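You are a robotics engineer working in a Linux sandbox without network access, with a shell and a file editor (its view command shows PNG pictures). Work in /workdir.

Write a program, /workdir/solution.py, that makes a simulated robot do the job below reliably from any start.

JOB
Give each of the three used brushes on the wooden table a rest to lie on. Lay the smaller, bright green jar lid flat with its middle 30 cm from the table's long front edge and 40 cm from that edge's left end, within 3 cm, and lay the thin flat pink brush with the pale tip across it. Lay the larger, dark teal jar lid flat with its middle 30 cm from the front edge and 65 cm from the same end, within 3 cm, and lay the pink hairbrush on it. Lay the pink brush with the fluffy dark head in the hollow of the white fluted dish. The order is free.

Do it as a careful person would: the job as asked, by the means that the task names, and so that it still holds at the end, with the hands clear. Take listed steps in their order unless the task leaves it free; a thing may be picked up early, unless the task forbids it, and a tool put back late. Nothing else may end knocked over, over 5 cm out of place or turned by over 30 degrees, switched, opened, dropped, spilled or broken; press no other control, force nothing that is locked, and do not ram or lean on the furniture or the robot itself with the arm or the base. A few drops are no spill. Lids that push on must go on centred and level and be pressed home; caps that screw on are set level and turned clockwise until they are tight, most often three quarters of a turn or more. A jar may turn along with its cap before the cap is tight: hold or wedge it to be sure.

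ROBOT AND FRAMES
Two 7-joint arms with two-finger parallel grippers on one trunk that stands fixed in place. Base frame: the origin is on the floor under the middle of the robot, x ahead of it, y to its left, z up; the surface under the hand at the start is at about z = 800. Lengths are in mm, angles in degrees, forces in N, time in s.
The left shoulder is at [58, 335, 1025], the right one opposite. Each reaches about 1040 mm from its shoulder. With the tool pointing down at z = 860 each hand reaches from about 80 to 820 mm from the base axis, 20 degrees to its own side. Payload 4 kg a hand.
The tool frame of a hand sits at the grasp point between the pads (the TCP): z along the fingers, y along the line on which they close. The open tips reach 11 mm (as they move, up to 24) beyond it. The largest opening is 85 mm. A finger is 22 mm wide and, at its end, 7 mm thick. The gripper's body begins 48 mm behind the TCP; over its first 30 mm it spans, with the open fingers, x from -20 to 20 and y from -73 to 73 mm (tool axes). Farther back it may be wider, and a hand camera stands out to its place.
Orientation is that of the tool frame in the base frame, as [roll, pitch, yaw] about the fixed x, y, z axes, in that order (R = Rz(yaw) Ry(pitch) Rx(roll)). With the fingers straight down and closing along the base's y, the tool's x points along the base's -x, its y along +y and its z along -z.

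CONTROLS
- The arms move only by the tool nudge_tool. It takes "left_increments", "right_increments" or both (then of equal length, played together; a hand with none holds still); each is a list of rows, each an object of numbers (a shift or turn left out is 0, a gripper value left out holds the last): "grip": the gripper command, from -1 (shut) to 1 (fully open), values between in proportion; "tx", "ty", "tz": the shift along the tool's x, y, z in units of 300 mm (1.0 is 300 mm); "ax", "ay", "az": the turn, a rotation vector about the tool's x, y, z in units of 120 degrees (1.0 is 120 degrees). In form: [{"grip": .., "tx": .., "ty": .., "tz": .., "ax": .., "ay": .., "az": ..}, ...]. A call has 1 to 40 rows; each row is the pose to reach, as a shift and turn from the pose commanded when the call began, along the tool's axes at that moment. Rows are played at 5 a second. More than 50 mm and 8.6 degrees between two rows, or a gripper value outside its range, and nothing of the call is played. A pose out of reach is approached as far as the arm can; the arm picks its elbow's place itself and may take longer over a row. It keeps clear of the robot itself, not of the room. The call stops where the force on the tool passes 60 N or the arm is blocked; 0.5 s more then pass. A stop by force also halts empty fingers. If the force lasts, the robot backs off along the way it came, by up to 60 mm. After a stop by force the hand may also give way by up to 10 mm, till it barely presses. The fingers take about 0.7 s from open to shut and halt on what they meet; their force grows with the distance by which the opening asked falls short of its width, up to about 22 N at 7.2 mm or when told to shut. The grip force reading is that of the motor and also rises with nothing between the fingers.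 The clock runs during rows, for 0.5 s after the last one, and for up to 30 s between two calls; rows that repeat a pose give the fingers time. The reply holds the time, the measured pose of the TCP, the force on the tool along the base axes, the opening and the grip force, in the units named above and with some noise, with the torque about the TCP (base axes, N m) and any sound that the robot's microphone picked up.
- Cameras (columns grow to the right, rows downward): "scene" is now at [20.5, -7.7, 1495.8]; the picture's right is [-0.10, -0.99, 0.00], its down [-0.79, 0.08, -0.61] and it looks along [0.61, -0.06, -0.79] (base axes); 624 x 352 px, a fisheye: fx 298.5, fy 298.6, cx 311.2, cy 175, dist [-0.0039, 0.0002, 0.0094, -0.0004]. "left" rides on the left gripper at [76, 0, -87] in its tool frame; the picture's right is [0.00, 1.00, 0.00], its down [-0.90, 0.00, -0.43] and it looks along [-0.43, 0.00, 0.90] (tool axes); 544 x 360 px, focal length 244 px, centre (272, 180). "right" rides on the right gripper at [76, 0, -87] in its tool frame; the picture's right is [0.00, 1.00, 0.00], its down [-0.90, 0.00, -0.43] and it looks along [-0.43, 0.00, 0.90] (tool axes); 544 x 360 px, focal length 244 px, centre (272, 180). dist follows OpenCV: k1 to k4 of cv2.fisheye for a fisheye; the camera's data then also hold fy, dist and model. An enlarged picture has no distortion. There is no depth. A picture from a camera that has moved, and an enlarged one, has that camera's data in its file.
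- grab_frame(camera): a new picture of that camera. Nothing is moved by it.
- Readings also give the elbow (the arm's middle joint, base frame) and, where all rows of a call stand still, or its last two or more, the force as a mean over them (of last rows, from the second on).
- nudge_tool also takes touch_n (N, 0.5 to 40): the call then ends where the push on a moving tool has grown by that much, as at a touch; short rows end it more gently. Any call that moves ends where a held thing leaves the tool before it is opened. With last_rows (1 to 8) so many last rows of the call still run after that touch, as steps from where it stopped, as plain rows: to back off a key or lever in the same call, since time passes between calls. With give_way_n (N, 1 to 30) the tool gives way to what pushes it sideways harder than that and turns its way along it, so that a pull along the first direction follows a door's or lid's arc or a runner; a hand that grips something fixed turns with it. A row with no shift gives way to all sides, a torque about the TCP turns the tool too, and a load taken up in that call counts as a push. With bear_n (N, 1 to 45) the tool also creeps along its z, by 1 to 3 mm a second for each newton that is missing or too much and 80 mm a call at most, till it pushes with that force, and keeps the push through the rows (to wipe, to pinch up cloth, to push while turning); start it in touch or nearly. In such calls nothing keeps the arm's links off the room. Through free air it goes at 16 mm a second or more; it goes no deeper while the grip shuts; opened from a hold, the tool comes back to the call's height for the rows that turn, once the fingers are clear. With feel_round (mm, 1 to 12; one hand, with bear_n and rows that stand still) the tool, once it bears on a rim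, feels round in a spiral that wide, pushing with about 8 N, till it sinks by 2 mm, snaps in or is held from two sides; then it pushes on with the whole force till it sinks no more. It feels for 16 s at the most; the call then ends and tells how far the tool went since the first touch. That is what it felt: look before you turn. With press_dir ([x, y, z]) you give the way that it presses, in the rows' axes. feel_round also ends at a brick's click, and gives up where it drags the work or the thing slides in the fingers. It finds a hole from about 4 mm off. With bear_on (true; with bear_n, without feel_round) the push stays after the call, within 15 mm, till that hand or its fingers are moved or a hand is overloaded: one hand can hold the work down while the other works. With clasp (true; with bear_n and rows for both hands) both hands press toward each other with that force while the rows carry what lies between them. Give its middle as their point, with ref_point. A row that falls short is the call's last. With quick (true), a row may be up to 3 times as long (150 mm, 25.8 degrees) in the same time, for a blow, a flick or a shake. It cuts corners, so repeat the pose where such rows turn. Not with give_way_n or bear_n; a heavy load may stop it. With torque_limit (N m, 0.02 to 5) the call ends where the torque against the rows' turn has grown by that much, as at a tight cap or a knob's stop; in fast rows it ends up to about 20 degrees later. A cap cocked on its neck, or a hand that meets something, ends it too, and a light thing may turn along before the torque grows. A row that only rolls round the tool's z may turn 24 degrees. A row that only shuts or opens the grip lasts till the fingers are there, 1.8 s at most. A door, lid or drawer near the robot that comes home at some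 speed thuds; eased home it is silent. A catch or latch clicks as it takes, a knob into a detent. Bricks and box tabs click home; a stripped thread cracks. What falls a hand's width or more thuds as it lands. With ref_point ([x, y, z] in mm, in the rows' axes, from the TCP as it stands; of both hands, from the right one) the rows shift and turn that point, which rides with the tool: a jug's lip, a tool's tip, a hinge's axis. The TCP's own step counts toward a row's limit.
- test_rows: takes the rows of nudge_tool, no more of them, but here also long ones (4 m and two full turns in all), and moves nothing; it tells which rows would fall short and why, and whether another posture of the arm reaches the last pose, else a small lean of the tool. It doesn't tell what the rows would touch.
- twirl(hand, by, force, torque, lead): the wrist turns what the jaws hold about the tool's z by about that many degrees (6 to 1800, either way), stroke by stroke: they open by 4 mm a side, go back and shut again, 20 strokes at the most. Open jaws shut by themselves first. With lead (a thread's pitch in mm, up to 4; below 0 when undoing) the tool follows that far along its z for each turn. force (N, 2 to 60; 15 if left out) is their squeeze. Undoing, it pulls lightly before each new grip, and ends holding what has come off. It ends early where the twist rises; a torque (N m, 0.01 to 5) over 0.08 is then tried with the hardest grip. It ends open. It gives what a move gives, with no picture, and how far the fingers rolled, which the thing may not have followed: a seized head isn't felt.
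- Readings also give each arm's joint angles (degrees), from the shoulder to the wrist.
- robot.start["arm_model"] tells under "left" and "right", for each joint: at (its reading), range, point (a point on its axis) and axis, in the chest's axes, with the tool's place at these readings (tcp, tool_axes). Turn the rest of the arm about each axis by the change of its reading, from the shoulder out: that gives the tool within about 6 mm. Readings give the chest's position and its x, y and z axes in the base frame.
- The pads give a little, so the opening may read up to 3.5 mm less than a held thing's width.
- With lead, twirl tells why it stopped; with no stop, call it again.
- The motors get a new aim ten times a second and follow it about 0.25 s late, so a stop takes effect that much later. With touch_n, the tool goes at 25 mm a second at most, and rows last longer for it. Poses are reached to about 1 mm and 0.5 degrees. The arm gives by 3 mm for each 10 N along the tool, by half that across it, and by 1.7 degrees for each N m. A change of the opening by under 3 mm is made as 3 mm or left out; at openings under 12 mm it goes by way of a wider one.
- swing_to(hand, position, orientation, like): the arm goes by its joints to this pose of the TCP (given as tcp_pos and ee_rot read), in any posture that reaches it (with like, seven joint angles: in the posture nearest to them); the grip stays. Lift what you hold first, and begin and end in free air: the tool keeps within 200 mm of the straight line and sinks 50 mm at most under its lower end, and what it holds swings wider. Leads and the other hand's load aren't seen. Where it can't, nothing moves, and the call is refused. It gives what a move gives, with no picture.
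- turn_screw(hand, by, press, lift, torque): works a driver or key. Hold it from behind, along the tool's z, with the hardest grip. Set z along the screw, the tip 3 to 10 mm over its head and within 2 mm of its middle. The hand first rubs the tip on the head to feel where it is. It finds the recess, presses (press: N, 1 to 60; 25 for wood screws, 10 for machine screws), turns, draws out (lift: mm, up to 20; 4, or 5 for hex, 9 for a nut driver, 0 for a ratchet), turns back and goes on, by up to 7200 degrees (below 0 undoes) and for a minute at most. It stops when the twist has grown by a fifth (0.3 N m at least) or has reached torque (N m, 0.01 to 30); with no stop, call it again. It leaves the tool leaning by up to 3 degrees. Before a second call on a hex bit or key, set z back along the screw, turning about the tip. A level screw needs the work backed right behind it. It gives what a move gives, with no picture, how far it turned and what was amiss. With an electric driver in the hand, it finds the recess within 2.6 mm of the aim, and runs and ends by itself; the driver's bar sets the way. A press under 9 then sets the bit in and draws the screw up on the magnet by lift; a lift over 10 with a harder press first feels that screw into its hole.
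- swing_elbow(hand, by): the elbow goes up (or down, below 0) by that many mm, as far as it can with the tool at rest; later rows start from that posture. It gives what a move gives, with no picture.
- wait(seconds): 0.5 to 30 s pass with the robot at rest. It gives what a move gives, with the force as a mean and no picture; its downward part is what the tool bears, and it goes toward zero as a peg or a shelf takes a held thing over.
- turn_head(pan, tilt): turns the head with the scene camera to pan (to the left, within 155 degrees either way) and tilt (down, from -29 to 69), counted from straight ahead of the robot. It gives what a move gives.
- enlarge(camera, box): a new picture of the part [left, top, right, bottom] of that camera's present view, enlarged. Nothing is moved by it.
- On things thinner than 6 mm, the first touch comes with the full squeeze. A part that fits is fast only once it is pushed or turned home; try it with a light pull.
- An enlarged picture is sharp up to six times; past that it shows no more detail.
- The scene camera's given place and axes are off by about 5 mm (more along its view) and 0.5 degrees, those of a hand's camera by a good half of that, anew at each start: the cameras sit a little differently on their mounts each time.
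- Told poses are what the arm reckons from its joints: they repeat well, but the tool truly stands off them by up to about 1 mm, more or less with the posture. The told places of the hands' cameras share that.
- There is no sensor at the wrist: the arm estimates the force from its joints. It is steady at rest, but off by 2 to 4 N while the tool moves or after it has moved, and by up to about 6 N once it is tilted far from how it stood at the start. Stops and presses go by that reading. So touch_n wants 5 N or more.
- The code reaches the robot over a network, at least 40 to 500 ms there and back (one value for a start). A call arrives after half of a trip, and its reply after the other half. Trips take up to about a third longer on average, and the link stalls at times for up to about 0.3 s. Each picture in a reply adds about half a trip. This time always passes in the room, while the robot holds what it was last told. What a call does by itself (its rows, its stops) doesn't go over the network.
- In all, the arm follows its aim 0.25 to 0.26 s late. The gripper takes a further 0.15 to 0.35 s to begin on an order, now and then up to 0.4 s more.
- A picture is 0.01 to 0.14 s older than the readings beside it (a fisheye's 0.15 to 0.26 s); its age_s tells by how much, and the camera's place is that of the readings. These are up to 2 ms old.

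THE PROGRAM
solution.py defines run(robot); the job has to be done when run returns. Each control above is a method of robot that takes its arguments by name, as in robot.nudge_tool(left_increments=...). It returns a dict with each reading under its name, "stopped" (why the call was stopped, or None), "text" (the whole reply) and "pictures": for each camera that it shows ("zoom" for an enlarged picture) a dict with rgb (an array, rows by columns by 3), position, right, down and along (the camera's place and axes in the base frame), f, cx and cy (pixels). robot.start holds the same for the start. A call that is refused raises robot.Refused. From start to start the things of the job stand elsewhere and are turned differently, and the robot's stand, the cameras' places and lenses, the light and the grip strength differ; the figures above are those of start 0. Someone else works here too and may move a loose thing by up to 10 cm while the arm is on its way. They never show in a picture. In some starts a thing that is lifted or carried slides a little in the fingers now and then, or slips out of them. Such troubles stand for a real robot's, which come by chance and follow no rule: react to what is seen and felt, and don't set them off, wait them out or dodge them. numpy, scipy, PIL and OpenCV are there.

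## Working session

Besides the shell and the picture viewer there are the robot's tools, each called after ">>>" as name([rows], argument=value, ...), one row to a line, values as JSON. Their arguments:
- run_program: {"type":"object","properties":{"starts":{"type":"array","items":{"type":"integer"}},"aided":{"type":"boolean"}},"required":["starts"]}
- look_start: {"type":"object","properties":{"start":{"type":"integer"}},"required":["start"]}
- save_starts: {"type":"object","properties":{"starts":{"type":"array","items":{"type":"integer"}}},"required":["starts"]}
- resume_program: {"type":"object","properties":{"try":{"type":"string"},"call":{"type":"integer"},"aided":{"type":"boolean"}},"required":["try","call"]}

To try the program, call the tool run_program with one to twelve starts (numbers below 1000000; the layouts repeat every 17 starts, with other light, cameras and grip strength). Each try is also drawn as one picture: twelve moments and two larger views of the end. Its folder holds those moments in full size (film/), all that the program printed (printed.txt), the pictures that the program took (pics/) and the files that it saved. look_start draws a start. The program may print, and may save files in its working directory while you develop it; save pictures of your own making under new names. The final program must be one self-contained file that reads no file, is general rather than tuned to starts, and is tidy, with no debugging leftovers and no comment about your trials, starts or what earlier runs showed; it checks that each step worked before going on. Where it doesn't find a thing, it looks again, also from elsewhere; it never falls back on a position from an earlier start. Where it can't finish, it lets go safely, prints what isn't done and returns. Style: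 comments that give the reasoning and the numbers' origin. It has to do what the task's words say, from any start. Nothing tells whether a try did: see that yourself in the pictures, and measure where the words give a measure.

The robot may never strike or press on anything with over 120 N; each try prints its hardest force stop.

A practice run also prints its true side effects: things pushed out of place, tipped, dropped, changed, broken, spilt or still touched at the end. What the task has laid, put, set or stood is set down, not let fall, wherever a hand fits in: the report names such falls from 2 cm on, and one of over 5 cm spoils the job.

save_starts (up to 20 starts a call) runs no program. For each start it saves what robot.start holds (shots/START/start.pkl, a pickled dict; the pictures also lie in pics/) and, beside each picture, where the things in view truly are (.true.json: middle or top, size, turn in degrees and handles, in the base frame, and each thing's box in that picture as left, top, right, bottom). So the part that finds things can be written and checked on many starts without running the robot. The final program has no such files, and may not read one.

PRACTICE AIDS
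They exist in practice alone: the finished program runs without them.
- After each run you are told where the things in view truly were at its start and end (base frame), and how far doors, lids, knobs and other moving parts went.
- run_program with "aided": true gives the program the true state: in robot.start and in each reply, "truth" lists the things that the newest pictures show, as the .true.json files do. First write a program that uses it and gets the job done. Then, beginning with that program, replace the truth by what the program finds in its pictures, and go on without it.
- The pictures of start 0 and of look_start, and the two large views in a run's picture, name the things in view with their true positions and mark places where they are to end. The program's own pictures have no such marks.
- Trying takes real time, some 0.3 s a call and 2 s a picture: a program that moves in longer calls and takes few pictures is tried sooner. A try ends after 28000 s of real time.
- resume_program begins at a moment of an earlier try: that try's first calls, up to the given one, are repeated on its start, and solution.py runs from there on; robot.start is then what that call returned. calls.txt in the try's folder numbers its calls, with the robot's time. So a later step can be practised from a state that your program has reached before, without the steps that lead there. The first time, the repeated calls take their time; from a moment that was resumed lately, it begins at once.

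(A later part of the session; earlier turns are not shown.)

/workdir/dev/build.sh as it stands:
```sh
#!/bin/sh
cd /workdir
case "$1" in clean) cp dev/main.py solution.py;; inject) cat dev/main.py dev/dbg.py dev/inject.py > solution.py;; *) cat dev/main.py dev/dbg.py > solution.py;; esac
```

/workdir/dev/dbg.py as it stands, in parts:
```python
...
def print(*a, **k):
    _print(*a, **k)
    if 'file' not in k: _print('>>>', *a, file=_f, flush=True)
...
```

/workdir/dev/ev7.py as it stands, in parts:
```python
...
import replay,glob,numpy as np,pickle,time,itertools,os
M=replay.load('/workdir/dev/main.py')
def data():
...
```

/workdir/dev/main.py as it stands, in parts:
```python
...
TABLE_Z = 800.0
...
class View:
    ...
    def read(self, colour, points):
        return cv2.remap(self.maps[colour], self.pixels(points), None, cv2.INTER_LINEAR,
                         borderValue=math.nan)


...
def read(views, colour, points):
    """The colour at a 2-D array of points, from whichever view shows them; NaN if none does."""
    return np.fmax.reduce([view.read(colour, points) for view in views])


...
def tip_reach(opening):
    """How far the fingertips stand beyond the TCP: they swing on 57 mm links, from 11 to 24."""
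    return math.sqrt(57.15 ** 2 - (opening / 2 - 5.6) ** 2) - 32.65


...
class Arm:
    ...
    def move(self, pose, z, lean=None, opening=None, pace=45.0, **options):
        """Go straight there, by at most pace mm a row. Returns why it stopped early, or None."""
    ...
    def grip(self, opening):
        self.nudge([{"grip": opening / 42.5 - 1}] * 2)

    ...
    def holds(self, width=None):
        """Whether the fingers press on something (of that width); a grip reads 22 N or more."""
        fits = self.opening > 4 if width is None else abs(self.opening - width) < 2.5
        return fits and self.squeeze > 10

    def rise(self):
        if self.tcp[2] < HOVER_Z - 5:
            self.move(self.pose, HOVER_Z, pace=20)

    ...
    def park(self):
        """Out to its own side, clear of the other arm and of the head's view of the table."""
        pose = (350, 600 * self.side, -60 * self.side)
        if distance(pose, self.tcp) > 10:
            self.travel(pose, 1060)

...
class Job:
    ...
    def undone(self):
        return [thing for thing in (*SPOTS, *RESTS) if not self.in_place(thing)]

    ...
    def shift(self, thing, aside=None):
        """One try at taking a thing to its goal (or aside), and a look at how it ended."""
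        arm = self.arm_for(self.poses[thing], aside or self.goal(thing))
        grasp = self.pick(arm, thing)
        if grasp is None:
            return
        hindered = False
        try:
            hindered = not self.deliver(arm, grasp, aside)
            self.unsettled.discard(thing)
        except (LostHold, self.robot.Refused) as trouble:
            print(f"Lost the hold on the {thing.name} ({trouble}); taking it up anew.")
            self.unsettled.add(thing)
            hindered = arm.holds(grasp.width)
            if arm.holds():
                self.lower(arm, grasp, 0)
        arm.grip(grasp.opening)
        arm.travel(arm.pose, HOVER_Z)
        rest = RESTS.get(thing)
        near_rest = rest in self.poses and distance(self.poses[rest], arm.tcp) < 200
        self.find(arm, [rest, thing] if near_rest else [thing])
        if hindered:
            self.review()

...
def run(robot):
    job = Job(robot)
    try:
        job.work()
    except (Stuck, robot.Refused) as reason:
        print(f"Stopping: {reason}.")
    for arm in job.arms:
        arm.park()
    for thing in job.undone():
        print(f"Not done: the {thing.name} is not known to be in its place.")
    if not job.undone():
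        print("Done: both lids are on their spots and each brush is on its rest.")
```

```bash
cd /workdir && python - <<'E'
p='dev/main.py'; s=open(p).read()
def rep(a,b):
    global s
    assert s.count(a)==1,(s.count(a),a)
    s=s.replace(a,b)
rep('''    def rise(self):
''','''    def let_go(self):
        """Set down whatever is still held, by touch and right where the hand is."""
        if self.holds():
            self.move(self.pose, TABLE_Z + tip_reach(self.opening), pace=3, touch_n=7)
            self.grip(min(85, self.opening + 30))

    def rise(self):
''')
rep("except (LostHold, self.robot.Refused) as trouble:","except LostHold as trouble:")
rep('''    for arm in job.arms:
        arm.park()
    for thing in job.undone():''','''    for arm in job.arms:
        arm.let_go()
        arm.park()
    for thing in job.undone():''')
open(p,'w').write(s)
E
diff dev/main_v2.py dev/main.py | grep -c '^[<>]'; sed -n 100,200p dev/main.py; sed -n 765,905p dev/main.py
```

```text
156


def rod(first, last, radius, height):
    """Discs in a row along u, which stand for a part's bulk."""
    count = math.ceil((last - first) / radius) + 1
    return [(u, 0, radius, height) for u in np.linspace(first, last, count)]


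def ring(ring_radius, radius, height):
    return [(*(ring_radius * unit(a)), radius, height) for a in range(0, 360, 8)]


@dataclass(eq=False)
class Thing:
    """A thing in its own frame: u runs from its middle toward a brush's head."""
    name: str
    parts: list                     # (colour, outline): what is fitted to the pictures
    bulk: list = ()                 # discs (u, v, radius, height): what can be bumped into
    grips: list = ()                # (u, width, thickness) where it can be held, best first
    seat: float = 0.0               # the u that belongs over the middle of its rest
    balance: float = 0.0            # the u of its centre of mass
    top: tuple = ()                 # of a rest: radii, and the heights at which it bears there
    headings: range = range(0, 360, 5)
    # The match (0 to 1) that confirms it at the expected place, and that finds it elsewhere.
    # A brush in full view scores 0.6 or more; its handle alone fits another's to 0.47.
    confirmed_by: float = 0.45
    found_by: float = 0.5

    @property
    def extent(self):
        return max(np.linalg.norm(points, axis=1).max() for _, (points, _) in self.parts)


# All sizes were measured on the things themselves, in close pictures and between the fingers.
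LID_HEIGHT = 9.5
DISH_FLOOR = 7.0
ROUND = range(1)


def lid(name, colour):
    # The hairbrush leaves only 0.3 of a lid's rim in sight; the other lid matches to 0.23.
    return Thing(name, [(colour, circle(36, 7.5))], [(0, 0, 36, LID_HEIGHT)],
                 grips=[(0, 72, LID_HEIGHT)], top=([36], [LID_HEIGHT]),
                 headings=ROUND, confirmed_by=0.18, found_by=0.3)


GREEN_LID = lid("green lid", "green")
TEAL_LID = lid("teal lid", "teal")
# The dish's rim shows against wood but not against the grey floor; nothing else is like it.
DISH = Thing(
    "dish", [("pale", circle(130, 45))],
    [(0, 0, 95, DISH_FLOOR)] + ring(106, 9, 26) + ring(122, 11, 45),
    top=([100, 125, 130], [DISH_FLOOR, 42, 42]), headings=ROUND, confirmed_by=0.35, found_by=0.22)
FLAT_BRUSH = Thing(
    "flat brush",
    [("blush", strip((-77.5, 6, 5), (27, 6, 5))),
     ("pale", strip((27, 8, 5), (51, 8, 5), (72, 12, 4), (77.5, 7, 4)))],
    rod(-71, 20, 6, 8) + rod(35, 66, 12, 8),
    grips=[(0, 12, 8), (-25, 12, 8), (39, 16, 8), (-50, 12, 8)])
# It balances on a lid whose middle is between u = -9 and 55. The seat keeps well inside that
# and yet near the brush's own middle.
HAIRBRUSH = Thing(
    "hairbrush",
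    [("pink", strip((-119, 4, 12), (-108, 14, 11), (-70, 14.5, 12), (-20, 11, 12), (7, 29, 9),
                    (55, 35, 10), (96, 31, 12), (110, 20, 14), (119, 5, 12))),
     ("dark", strip((16, 13, 18), (30, 24, 22), (59, 26, 24), (92, 24, 22), (107, 11, 19)))],
    rod(-103, -10, 15, 20) + rod(30, 85, 33, 42),
    grips=[(22, 62, 20), (-25, 25, 18), (45, 68, 20)], seat=14, balance=23)
FLUFFY_BRUSH = Thing(
    "fluffy brush",
    [("pink", strip((-86, 3, 6), (-65, 6, 8), (10, 6.5, 15))),
     ("dark", strip((48, 15, 19), (79, 25, 13), (91, 9, 16)))],
    rod(-79, 45, 8, 18) + rod(68, 72, 22, 31),
    grips=[(0, 14, 15), (-25, 14, 15), (-50, 14, 15)], balance=15)
# The table's left end and front edge, without their rounded meeting; u runs into the table.
CORNER = Thing(
    "table's front left corner",
    [("wood", edge([(280, 0, 0), (25, 0, 0)])), ("wood", edge([(0, -25, 0), (0, -400, 0)]))],
    headings=range(-30, 31, 2))

# The lids' spots in the corner's frame, as the job gives them.
SPOTS = {GREEN_LID: (300, -400), TEAL_LID: (300, -650)}
# The hairbrush goes first: it is the largest, and lies between the others and their rests.
RESTS = {HAIRBRUSH: TEAL_LID, FLUFFY_BRUSH: DISH, FLAT_BRUSH: GREEN_LID}
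THINGS = [*RESTS.values(), *RESTS]


@dataclass
class Ground:
    """What things lie on: a level at some height, and rests that stand there, with their poses."""
    level: float = 0.0
    rests: list = ()

    def heights(self, points):
        heights = np.full(points.shape[:-1], self.level)
        for rest, pose in self.rests:
            radii = np.linalg.norm(points[..., :2] - pose[:2], axis=-1)
            heights = np.maximum(heights, np.interp(radii, *rest.top, right=0))
        return heights

    def settle(self, thing, poses):
        self.clutter = np.vstack([others, np.reshape(border, (-1, 4))])
        self.table = grid[::3, ::3][top[::3, ::3]][:, :2]

    def review(self):
        """Look over everything with the head, and with a hand at what seems to have moved."""
        survey = self.survey()
        seen = {thing: locate(thing, survey, pose, 30, self.ground(thing))
                for thing, pose in self.poses.items()}
        moved = [thing for thing, pose in seen.items()
                 if pose is None or distance(pose, self.poses[thing]) > SLACK]
        for thing in moved:
            self.inspect(thing)
        self.map_table(survey)

    # ---- planning

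    def plan_grasp(self, arm, thing):
        """The grip that leaves the fingers most room and asks for the least lean and turning."""
        pose = self.poses[thing]
        lowest = min(self.underside(thing, end * thing.extent) for end in (1, -1))
        obstacles = self.obstacles(but=thing)
        if thing.headings is ROUND:
            heading, turns = arm.azimuth(pose), range(-90, 91, 15)
        else:
            heading, turns = pose[2], (0, 180)
        options = []
        for (rank, (u, width, thickness)), turn in itertools.product(enumerate(thing.grips), turns):
            choice, opening = (thing, rank, turn), min(85, width + 30)
            support = self.underside(thing, u)
            hand = arm.pose_at(place([(u, 0)], pose)[0], heading + turn)
            lean = arm.lean_for(hand, HOVER_Z)
            fingers = place(finger_discs(opening), hand)
            blocked, tight = (max(0, lift_over(fingers, obstacles, m) - support) for m in (3, 20))
            cost = (1000 * (not arm.reaches(hand, HOVER_Z, lean)) + 5 * blocked + 0.2 * tight
                    + 15 * rank + 20 * self.misses[choice]
                    + 2 * abs(lean) + 0.04 * abs(hand[2] - arm.yaw))
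            # The shut pads end 1.5 mm over the support, or over a low neighbour if that leaves
            # them 4 mm to hold. Leaning swings them forward and lowers one corner (11 mm out).
            tip, (cos, sin) = tip_reach(width), unit(lean)
            drop = 1.5 + (blocked if blocked < thickness - 4 else 0) + tip * cos + 11 * abs(sin)
            hand[:2] -= tip * sin * unit(hand[2])
            inside = place([pose - hand], (0, 0, -hand[2]))[0]
            grasp = Grasp(thing, choice, hand, TABLE_Z + support + drop, lean,
                          opening, width, inside, drop, support - lowest)
            options.append((cost, grasp))
        return min(options, key=lambda option: option[0])[1]

    def plan_landing(self, arm, grasp, goal):
        """The hand's pose that puts the seat on the goal, turned for room and little else."""
        obstacles = self.obstacles(but=grasp.thing)
        obstacles = obstacles[obstacles[:, 3] > goal[2]]
        seat = place([(grasp.thing.seat, 0)], grasp.inside)
        options = []
        for yaw in arm.yaw + np.arange(-180, 180, 10):
            hand = arm.pose_at(goal[:2] - place(seat, (0, 0, yaw))[0], yaw)
            load = place(grasp.load(grasp.opening), hand)
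            in_the_way = obstacles[None, :, 3] > goal[2] + load[:, None, 3]
            room = gaps(load, obstacles)[in_the_way].min(initial=40)
            cost = (1000 * (not arm.reaches(hand, HOVER_Z, grasp.lean))
                    - room + 0.1 * abs(hand[2] - arm.yaw))
            options.append((cost, hand))
        return min(options, key=lambda option: option[0])[1]

    def blocker(self, thing):
        """Another brush that lies where the thing has to go, or that lies on this lid."""
        needed = [(*self.goal(thing)[:2], 44, 0)] if self.goal(thing) else []
        if thing in SPOTS and thing in self.poses:
            needed.append((*self.poses[thing][:2], 36, 0))
        for brush in RESTS:
            if needed and brush is not thing and brush in self.poses:
                if gaps(np.array(needed), self.bulk(brush)).min() < 0:
                    return brush
        return None

    def free_spot(self, brush):
        """A goal on the bare table for a brush that is in the way: near, and toward the robot."""
        pose = self.poses[brush]
        taken = np.vstack([self.obstacles(but=brush), [(*s, 36, 0) for s in self.spots.values()]])
        for cell in sorted(self.table, key=lambda cell: distance(cell, pose) + 0.5 * cell[0]):
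            if gaps(place(brush.bulk, (*cell, pose[2])), taken).min() > 45:
                return (*cell, 0.0)
        raise Stuck(f"there is no room to put the {brush.name} aside")

    # ---- handling

    def pick(self, arm, thing):
        """Come down on the thing and grip it. Returns the grasp, or None if that failed."""
        arm.travel(self.plan_grasp(arm, thing).hand, HOVER_Z)
        self.find(arm, [thing])
        if thing not in self.poses or distance(self.poses[thing], arm.tcp) > 65:
            return None     # it was not seen, or from too far off to aim by
        grasp = self.plan_grasp(arm, thing)
        arm.move(grasp.hand, HOVER_Z, grasp.lean, grasp.opening)
        arm.move(grasp.hand, grasp.z, grasp.lean, pace=5, touch_n=7)
        # It may have been moved meanwhile. But a look from this close is easily misled, so it
        # does not count where the thing has been seen at the same place twice.
        aim = self.poses[thing]
        sure, self.last_aim = distance(aim, self.last_aim) < 8, aim
        if not sure and (self.look(arm, [thing]) or distance(aim, self.poses[thing]) > 8):
            print(f"The {thing.name} is not between the fingers; looking for it again.")
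            return None
        if distance(grasp.hand, arm.tcp) < 4 and arm.tcp[2] < grasp.z + 3:
            arm.grip(0)
            if arm.holds() and 0.6 * grasp.width < arm.opening < grasp.width + 8:
                grasp.width = arm.opening
                return grasp
            arm.grip(grasp.opening)
        print(f"The fingers did not get hold of the {thing.name}; trying again.")
        self.misses[grasp.choice] += 1
        return None

    def check_hold(self, arm, grasp, stopped=None):
        self.poses[grasp.thing] = grasp.thing_pose(arm.pose)
        if not stopped and not arm.holds(grasp.width):
            arm.wait(0.5)   # one more reading, so as not to let go of what is still held
        if stopped or not arm.holds(grasp.width):
            raise LostHold(stopped or "the grip changed")

    def carry(self, arm, grasp, hand):
        """Carry the thing just over what lies on its way, in short legs with a check after each.

        Fingers that lose a brush may catch its bristles; they must not drag it far.
        """
        obstacles = self.obstacles(but=grasp.thing)
        legs = math.ceil(max(1, distance(hand, arm.pose) / 60, abs(hand[2] - arm.yaw) / 30))
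        for start, end in itertools.pairwise(np.linspace(arm.pose, hand, legs + 1)):
            swept = place(grasp.load(grasp.width), np.linspace(start, end, 6)).reshape(-1, 4)
            z = TABLE_Z + grasp.drop + grasp.sag + lift_over(swept, obstacles, 15) + CLEARANCE
            if z > arm.tcp[2] + 3:
                self.check_hold(arm, grasp, arm.move(start, z, grasp.lean, pace=15))
            elif z < arm.tcp[2] - 3:
                self.check_hold(arm, grasp, arm.move(start, z, grasp.lean, pace=5, touch_n=8))
            self.check_hold(arm, grasp, arm.move(end, z, grasp.lean, pace=20))

    def lower(self, arm, grasp, height):
        """Lower the thing till it touches, slowly from just over the height where it should."""
        hand, on_table = arm.pose, TABLE_Z + grasp.drop
        if grasp.height(arm.tcp[2]) > height + 8:
            arm.move(hand, on_table + height + 5, pace=5, touch_n=7)
        push = 5 if grasp.sag < CLEARANCE else 15       # that swings a slanting brush level
        for _ in range(2):      # the force reading can jump as the arm starts, like a touch
```

```bash
cd /workdir && python - <<'E'
import re,glob,collections
A=collections.defaultdict(list)
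for f in glob.glob('runs/01[1245]_start*/debug.txt'):
    cam=None; inj=False
    for l in open(f):
        if 'INJECT' in l: inj=True
        m=re.match(r'\d+ (grab_frame|enlarge)',l)
        if m: cam=m.group(1)
        m=re.match(r'\s+fit (.*?) reach (\d+) .* moved (\d+) q (\S+) seen (\S+)',l)
        if m and not inj and int(m.group(2))>=45 and (int(m.group(3))>=25 or 'corner' in l):
            A[m.group(1),cam,m.group(2)].append(round(float(m.group(4))*float(m.group(5)),2))
for k,v in sorted(A.items()): v.sort(); print(k,len(v),v[:6],v[-1])
E
```

```text
('dish', 'enlarge', '750') 45 [0.46, 0.51, 0.51, 0.52, 0.52, 0.53] 0.87
('dish', 'grab_frame', '160') 18 [0.31, 0.32, 0.32, 0.34, 0.36, 0.38] 0.48
('flat brush', 'enlarge', '750') 72 [0.84, 0.85, 0.86, 0.86, 0.86, 0.86] 0.98
('flat brush', 'grab_frame', '160') 1 [0.75] 0.75
('fluffy brush', 'enlarge', '750') 72 [0.69, 0.69, 0.69, 0.7, 0.7, 0.7] 0.83
('green lid', 'enlarge', '750') 42 [0.74, 0.76, 0.76, 0.76, 0.77, 0.79] 0.92
('green lid', 'grab_frame', '160') 1 [0.99] 0.99
('hairbrush', 'enlarge', '750') 70 [0.7, 0.71, 0.71, 0.71, 0.71, 0.71] 0.78
('hairbrush', 'grab_frame', '160') 12 [0.37, 0.41, 0.47, 0.52, 0.54, 0.58] 0.79
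("table's front left corner", 'enlarge', '750') 42 [0.91, 0.92, 0.92, 0.92, 0.92, 0.92] 0.99
("table's front left corner", 'grab_frame', '45') 42 [0.54, 0.55, 0.56, 0.57, 0.57, 0.57] 0.66
('teal lid', 'enlarge', '750') 42 [0.75, 0.75, 0.79, 0.79, 0.79, 0.8] 0.87
('teal lid', 'grab_frame', '160') 3 [0.94, 0.98, 0.99] 0.99
```

```bash
cd /workdir && awk 'length>100' dev/main.py; dev/build.sh clean && python -m py_compile solution.py && cmp dev/main.py solution.py && grep -n "open(\|truth\|debug\|INJECT" solution.py; md5sum solution.py
```

```text
31b73f8b531fd4e8140de89cc8d76fb4  solution.py
```

>>> run_program(starts=[130,131,132,133,134,135,136,137,138,139,140,141])

```text
start 130: the program ran to its end; ended at 214 s after 129 calls; force stops 0; side effects: none; picture: runs/016_start130/film.png
truly, at the start (base frame, mm): lid middle [580.0, 309.0, 805.0], turned -90.0 degrees; wooden table top [885.0, -100.0, 800.0], turned -90.0 degrees; flat mask brush middle [441.0, 255.0, 804.0], turned 156.0 degrees; lid middle [770.0, -241.0, 805.0], turned -90.0 degrees; hairbrush middle [541.0, 59.0, 820.0], turned -90.0 degrees; makeup brush middle [430.0, 9.0, 816.0], turned -90.0 degrees; dish top [559.0, -397.0, 807.0], turned -79.0 degrees; pie dish middle [559.0, -397.0, 822.0], turned -79.0 degrees; comb middle [470.0, 479.0, 802.0], turned 0.0 degrees
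truly, at the end (base frame, mm): lid middle [671.0, 150.0, 805.0], turned -70.0 degrees; wooden table top [885.0, -100.0, 800.0], turned -90.0 degrees; flat mask brush middle [674.0, 149.0, 813.0], turned 156.0 degrees; lid middle [674.0, -98.0, 805.0], turned -91.0 degrees; hairbrush middle [674.0, -84.0, 829.0], turned -90.0 degrees; makeup brush middle [560.0, -399.0, 823.0], turned -90.0 degrees; dish top [559.0, -397.0, 807.0], turned -79.0 degrees; comb middle [470.0, 479.0, 802.0], turned 0.0 degrees; pie dish middle [559.0, -397.0, 822.0], turned -79.0 degrees
Done: both lids are on their spots and each brush is on its rest.

start 131: the program ran to its end; ended at 218 s after 127 calls; force stops 0; side effects: none; picture: runs/016_start131/film.png
truly, at the start (base frame, mm): lid middle [530.0, 139.0, 805.0], turned -90.0 degrees; wooden table top [835.0, -150.0, 800.0], turned -90.0 degrees; flat mask brush middle [400.0, 89.0, 804.0], turned -90.0 degrees; lid middle [720.0, -411.0, 805.0], turned -90.0 degrees; hairbrush middle [491.0, -111.0, 820.0], turned -90.0 degrees; makeup brush middle [380.0, -161.0, 816.0], turned -90.0 degrees; dish top [488.0, -597.0, 807.0], turned -7.0 degrees; comb middle [420.0, 309.0, 802.0], turned 0.0 degrees; pie dish middle [488.0, -597.0, 822.0], turned -7.0 degrees; clay mask jar middle [807.0, -17.0, 825.0], turned -56.0 degrees
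truly, at the end (base frame, mm): lid middle [622.0, 103.0, 805.0], turned -90.0 degrees; wooden table top [835.0, -150.0, 800.0], turned -90.0 degrees; flat mask brush middle [623.0, 102.0, 813.0], turned -90.0 degrees; lid middle [625.0, -148.0, 805.0], turned -91.0 degrees; hairbrush middle [626.0, -133.0, 829.0], turned -90.0 degrees; makeup brush middle [488.0, -599.0, 823.0], turned -90.0 degrees; dish top [488.0, -597.0, 807.0], turned -7.0 degrees; pie dish middle [488.0, -597.0, 822.0], turned -7.0 degrees; comb middle [420.0, 309.0, 802.0], turned 0.0 degrees
Done: both lids are on their spots and each brush is on its rest.

start 132: the program ran to its end; ended at 217 s after 123 calls; force stops 0; side effects: none; picture: runs/016_start132/film.png
truly, at the start (base frame, mm): lid middle [530.0, 151.0, 805.0], turned -90.0 degrees; wooden table top [835.0, -100.0, 800.0], turned -90.0 degrees; flat mask brush middle [394.0, 118.0, 804.0], turned 146.0 degrees; lid middle [720.0, -399.0, 805.0], turned -90.0 degrees; hairbrush middle [491.0, -99.0, 820.0], turned -90.0 degrees; makeup brush middle [380.0, -149.0, 816.0], turned -90.0 degrees; dish top [479.0, -412.0, 807.0], turned -21.0 degrees; pie dish middle [479.0, -412.0, 822.0], turned -21.0 degrees; comb middle [420.0, 321.0, 802.0], turned 0.0 degrees; clay mask jar middle [779.0, -12.0, 825.0], turned -109.0 degrees; face cream jar middle [792.0, -150.0, 825.0], turned 26.0 degrees
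truly, at the end (base frame, mm): lid middle [621.0, 149.0, 805.0], turned -90.0 degrees; wooden table top [835.0, -100.0, 800.0], turned -90.0 degrees; flat mask brush middle [625.0, 146.0, 813.0], turned 146.0 degrees; lid middle [622.0, -100.0, 805.0], turned -91.0 degrees; hairbrush middle [624.0, -86.0, 829.0], turned -90.0 degrees; makeup brush middle [480.0, -413.0, 823.0], turned -89.0 degrees; dish top [479.0, -412.0, 807.0], turned -21.0 degrees; pie dish middle [479.0, -412.0, 822.0], turned -21.0 degrees; comb middle [420.0, 321.0, 802.0], turned 0.0 degrees
Done: both lids are on their spots and each brush is on its rest.

start 133: the program ran to its end; ended at 224 s after 134 calls; force stops 0; side effects: none; picture: runs/016_start133/film.png
truly, at the start (base frame, mm): lid middle [530.0, 240.0, 805.0], turned -90.0 degrees; wooden table top [835.0, -100.0, 800.0], turned -90.0 degrees; flat mask brush middle [411.0, 209.0, 804.0], turned 37.0 degrees; lid middle [720.0, -310.0, 805.0], turned -90.0 degrees; hairbrush middle [491.0, -10.0, 820.0], turned -90.0 degrees; makeup brush middle [380.0, -60.0, 816.0], turned -90.0 degrees; dish top [521.0, -450.0, 807.0], turned -9.0 degrees; pie dish middle [521.0, -450.0, 822.0], turned -9.0 degrees; comb middle [420.0, 410.0, 802.0], turned 0.0 degrees
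truly, at the end (base frame, mm): lid middle [622.0, 153.0, 805.0], turned -90.0 degrees; flat mask brush middle [624.0, 155.0, 813.0], turned 38.0 degrees; lid middle [625.0, -96.0, 805.0], turned -100.0 degrees; hairbrush middle [626.0, -83.0, 829.0], turned -90.0 degrees; makeup brush middle [521.0, -452.0, 823.0], turned -90.0 degrees; dish top [521.0, -450.0, 807.0], turned -9.0 degrees; comb middle [420.0, 410.0, 802.0], turned 0.0 degrees; pie dish middle [521.0, -450.0, 822.0], turned -9.0 degrees
The flat brush is not between the fingers; looking for it again.
Done: both lids are on their spots and each brush is on its rest.

start 134: the program ran to its end; ended at 207 s after 126 calls; force stops 0; side effects: none; picture: runs/016_start134/film.png
truly, at the start (base frame, mm): lid middle [530.0, 239.0, 805.0], turned -90.0 degrees; wooden table top [835.0, -50.0, 800.0], turned -90.0 degrees; flat mask brush middle [400.0, 189.0, 804.0], turned -90.0 degrees; lid middle [720.0, -311.0, 805.0], turned -90.0 degrees; hairbrush middle [491.0, -11.0, 820.0], turned -90.0 degrees; makeup brush middle [369.0, -51.0, 816.0], turned -73.0 degrees; dish top [444.0, -513.0, 807.0], turned 58.0 degrees; face cream jar middle [767.0, -104.0, 825.0], turned 171.0 degrees; comb middle [420.0, 409.0, 802.0], turned 0.0 degrees; pie dish middle [444.0, -513.0, 822.0], turned 58.0 degrees; clay mask jar middle [774.0, 62.0, 825.0], turned 55.0 degrees
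truly, at the end (base frame, mm): lid middle [622.0, 201.0, 805.0], turned -90.0 degrees; wooden table top [835.0, -50.0, 800.0], turned -90.0 degrees; flat mask brush middle [622.0, 199.0, 813.0], turned -90.0 degrees; lid middle [623.0, -50.0, 805.0], turned -100.0 degrees; hairbrush middle [624.0, -36.0, 829.0], turned -89.0 degrees; makeup brush middle [444.0, -515.0, 823.0], turned -73.0 degrees; dish top [444.0, -513.0, 807.0], turned 58.0 degrees; pie dish middle [444.0, -513.0, 822.0], turned 58.0 degrees; comb middle [420.0, 409.0, 802.0], turned 0.0 degrees
Done: both lids are on their spots and each brush is on its rest.

start 135: the program ran to its end; ended at 245 s after 128 calls; force stops 0; side effects: none; picture: runs/016_start135/film.png
truly, at the start (base frame, mm): lid middle [580.0, 173.0, 805.0], turned -90.0 degrees; flat mask brush middle [450.0, 123.0, 804.0], turned -90.0 degrees; lid middle [770.0, -377.0, 805.0], turned -90.0 degrees; hairbrush middle [544.0, -145.0, 820.0], turned 108.0 degrees; makeup brush middle [430.0, -127.0, 816.0], turned -90.0 degrees; dish top [525.0, -493.0, 807.0], turned -158.0 degrees; pie dish middle [525.0, -493.0, 822.0], turned -158.0 degrees; comb middle [470.0, 343.0, 802.0], turned 0.0 degrees
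truly, at the end (base frame, mm): lid middle [670.0, 101.0, 805.0], turned -90.0 degrees; flat mask brush middle [671.0, 100.0, 813.0], turned -90.0 degrees; lid middle [670.0, -150.0, 805.0], turned -90.0 degrees; hairbrush middle [675.0, -165.0, 829.0], turned 108.0 degrees; makeup brush middle [525.0, -492.0, 823.0], turned -90.0 degrees; dish top [525.0, -493.0, 807.0], turned -158.0 degrees; pie dish middle [525.0, -493.0, 822.0], turned -158.0 degrees; comb middle [470.0, 343.0, 802.0], turned 0.0 degrees
Done: both lids are on their spots and each brush is on its rest.

start 136: the program ran to its end; ended at 200 s after 126 calls; force stops 0; side effects: none; picture: runs/016_start136/film.png
truly, at the start (base frame, mm): lid middle [530.0, 299.0, 805.0], turned -90.0 degrees; wooden table top [835.0, -100.0, 800.0], turned -90.0 degrees; flat mask brush middle [400.0, 249.0, 804.0], turned -90.0 degrees; lid middle [720.0, -251.0, 805.0], turned -90.0 degrees; hairbrush middle [491.0, 49.0, 820.0], turned -90.0 degrees; makeup brush middle [363.0, -43.0, 816.0], turned 93.0 degrees; dish top [495.0, -374.0, 807.0], turned 87.0 degrees; pie dish middle [495.0, -374.0, 822.0], turned 87.0 degrees; face cream jar middle [787.0, -37.0, 825.0], turned -116.0 degrees; comb middle [420.0, 469.0, 802.0], turned 0.0 degrees
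truly, at the end (base frame, mm): lid middle [621.0, 152.0, 805.0], turned -90.0 degrees; wooden table top [835.0, -100.0, 800.0], turned -90.0 degrees; flat mask brush middle [620.0, 151.0, 813.0], turned -100.0 degrees; lid middle [623.0, -96.0, 805.0], turned -90.0 degrees; hairbrush middle [624.0, -82.0, 829.0], turned -90.0 degrees; makeup brush middle [497.0, -377.0, 823.0], turned 92.0 degrees; dish top [495.0, -374.0, 807.0], turned 87.0 degrees; comb middle [420.0, 469.0, 802.0], turned 0.0 degrees; pie dish middle [495.0, -374.0, 822.0], turned 87.0 degrees
Done: both lids are on their spots and each brush is on its rest.

start 137: the program ran to its end; ended at 206 s after 126 calls; force stops 0; side effects: none; picture: runs/016_start137/film.png
truly, at the start (base frame, mm): lid middle [580.0, 214.0, 805.0], turned -90.0 degrees; wooden table top [885.0, -100.0, 800.0], turned -90.0 degrees; flat mask brush middle [457.0, 161.0, 804.0], turned 104.0 degrees; lid middle [770.0, -336.0, 805.0], turned -90.0 degrees; hairbrush middle [541.0, -36.0, 820.0], turned -90.0 degrees; makeup brush middle [430.0, -86.0, 816.0], turned -90.0 degrees; dish top [494.0, -489.0, 807.0], turned -72.0 degrees; pie dish middle [494.0, -489.0, 822.0], turned -72.0 degrees; comb middle [470.0, 384.0, 802.0], turned 0.0 degrees
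truly, at the end (base frame, mm): lid middle [673.0, 152.0, 805.0], turned -90.0 degrees; flat mask brush middle [675.0, 149.0, 813.0], turned 104.0 degrees; lid middle [675.0, -99.0, 805.0], turned -91.0 degrees; hairbrush middle [677.0, -85.0, 829.0], turned -90.0 degrees; makeup brush middle [496.0, -490.0, 823.0], turned -89.0 degrees; dish top [494.0, -489.0, 807.0], turned -72.0 degrees; pie dish middle [494.0, -489.0, 822.0], turned -72.0 degrees; comb middle [470.0, 384.0, 802.0], turned 0.0 degrees
Done: both lids are on their spots and each brush is on its rest.

start 138: the program ran to its end; ended at 215 s after 135 calls; force stops 0; side effects: none; picture: runs/016_start138/film.png
truly, at the start (base frame, mm): lid middle [495.0, 320.0, 805.0], turned -90.0 degrees; wooden table top [835.0, -50.0, 800.0], turned -90.0 degrees; flat mask brush middle [360.0, 285.0, 804.0], turned 72.0 degrees; lid middle [685.0, -230.0, 805.0], turned -90.0 degrees; hairbrush middle [456.0, 70.0, 820.0], turned -90.0 degrees; makeup brush middle [345.0, 20.0, 816.0], turned -90.0 degrees; dish top [452.0, -355.0, 807.0], turned -142.0 degrees; pie dish middle [452.0, -355.0, 822.0], turned -142.0 degrees; face cream jar middle [780.0, -25.0, 825.0], turned -34.0 degrees; comb middle [385.0, 490.0, 802.0], turned 0.0 degrees
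truly, at the end (base frame, mm): lid middle [622.0, 201.0, 805.0], turned -90.0 degrees; flat mask brush middle [622.0, 197.0, 813.0], turned 73.0 degrees; lid middle [624.0, -50.0, 805.0], turned -91.0 degrees; hairbrush middle [626.0, -37.0, 829.0], turned -97.0 degrees; makeup brush middle [449.0, -358.0, 823.0], turned -89.0 degrees; dish top [452.0, -355.0, 807.0], turned -142.0 degrees; comb middle [385.0, 490.0, 802.0], turned 0.0 degrees; pie dish middle [452.0, -355.0, 822.0], turned -142.0 degrees
The hairbrush is not between the fingers; looking for it again.
Done: both lids are on their spots and each brush is on its rest.

start 139: the program ran to its end; ended at 230 s after 124 calls; force stops 0; side effects: none; picture: runs/016_start139/film.png
truly, at the start (base frame, mm): lid middle [530.0, 180.0, 805.0], turned -90.0 degrees; flat mask brush middle [400.0, 130.0, 804.0], turned -90.0 degrees; lid middle [720.0, -370.0, 805.0], turned -90.0 degrees; hairbrush middle [491.0, -70.0, 820.0], turned -90.0 degrees; makeup brush middle [395.0, -104.0, 816.0], turned -85.0 degrees; dish top [455.0, -448.0, 807.0], turned 80.0 degrees; pie dish middle [455.0, -448.0, 822.0], turned 80.0 degrees; clay mask jar middle [769.0, 15.0, 825.0], turned 95.0 degrees; comb middle [420.0, 350.0, 802.0], turned 0.0 degrees; face cream jar middle [773.0, -116.0, 825.0], turned 91.0 degrees
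truly, at the end (base frame, mm): lid middle [621.0, 152.0, 805.0], turned -90.0 degrees; flat mask brush middle [623.0, 151.0, 813.0], turned -90.0 degrees; lid middle [621.0, -98.0, 805.0], turned -90.0 degrees; hairbrush middle [623.0, -85.0, 829.0], turned -90.0 degrees; makeup brush middle [456.0, -448.0, 823.0], turned -84.0 degrees; dish top [455.0, -448.0, 807.0], turned 80.0 degrees; pie dish middle [455.0, -448.0, 822.0], turned 80.0 degrees; comb middle [420.0, 350.0, 802.0], turned 0.0 degrees
Done: both lids are on their spots and each brush is on its rest.

start 140: the program ran to its end; ended at 227 s after 123 calls; force stops 0; side effects: none; picture: runs/016_start140/film.png
truly, at the start (base frame, mm): lid middle [530.0, 196.0, 805.0], turned -90.0 degrees; wooden table top [835.0, -100.0, 800.0], turned -90.0 degrees; flat mask brush middle [400.0, 146.0, 804.0], turned -90.0 degrees; lid middle [720.0, -354.0, 805.0], turned -90.0 degrees; hairbrush middle [491.0, -54.0, 820.0], turned -90.0 degrees; makeup brush middle [380.0, -104.0, 816.0], turned -90.0 degrees; dish top [455.0, -416.0, 807.0], turned 64.0 degrees; pie dish middle [455.0, -416.0, 822.0], turned 64.0 degrees; comb middle [420.0, 366.0, 802.0], turned 0.0 degrees; clay mask jar middle [764.0, 12.0, 825.0], turned 77.0 degrees; face cream jar middle [775.0, -138.0, 825.0], turned 112.0 degrees
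truly, at the end (base frame, mm): lid middle [622.0, 153.0, 805.0], turned -90.0 degrees; wooden table top [835.0, -100.0, 800.0], turned -90.0 degrees; flat mask brush middle [621.0, 152.0, 813.0], turned -109.0 degrees; lid middle [625.0, -95.0, 805.0], turned -89.0 degrees; hairbrush middle [625.0, -78.0, 829.0], turned -90.0 degrees; makeup brush middle [455.0, -418.0, 823.0], turned -90.0 degrees; dish top [455.0, -416.0, 807.0], turned 64.0 degrees; pie dish middle [455.0, -416.0, 822.0], turned 64.0 degrees; comb middle [420.0, 366.0, 802.0], turned 0.0 degrees
Done: both lids are on their spots and each brush is on its rest.

start 141: the program ran to its end; ended at 226 s after 146 calls; force stops 0; side effects: none; picture: runs/016_start141/film.png
truly, at the start (base frame, mm): lid middle [497.0, 270.0, 805.0], turned -90.0 degrees; wooden table top [835.0, -100.0, 800.0], turned -90.0 degrees; flat mask brush middle [367.0, 220.0, 804.0], turned -90.0 degrees; lid middle [687.0, -280.0, 805.0], turned -90.0 degrees; hairbrush middle [458.0, 20.0, 820.0], turned -90.0 degrees; makeup brush middle [347.0, -30.0, 816.0], turned -90.0 degrees; dish top [458.0, -415.0, 807.0], turned -112.0 degrees; pie dish middle [458.0, -415.0, 822.0], turned -112.0 degrees; comb middle [387.0, 440.0, 802.0], turned 0.0 degrees; face cream jar middle [729.0, -47.0, 825.0], turned -150.0 degrees; clay mask jar middle [757.0, 100.0, 825.0], turned -90.0 degrees
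truly, at the end (base frame, mm): lid middle [622.0, 154.0, 805.0], turned -90.0 degrees; wooden table top [835.0, -100.0, 800.0], turned -90.0 degrees; flat mask brush middle [624.0, 152.0, 813.0], turned -89.0 degrees; lid middle [629.0, -98.0, 805.0], turned -100.0 degrees; hairbrush middle [632.0, -85.0, 829.0], turned -100.0 degrees; makeup brush middle [457.0, -416.0, 823.0], turned -89.0 degrees; dish top [458.0, -415.0, 807.0], turned -112.0 degrees; comb middle [387.0, 440.0, 802.0], turned 0.0 degrees; pie dish middle [458.0, -415.0, 822.0], turned -112.0 degrees
The flat brush is not between the fingers; looking for it again.
Lost the hold on the flat brush (the grip changed); taking it up anew.
Done: both lids are on their spots and each brush is on its rest.
```

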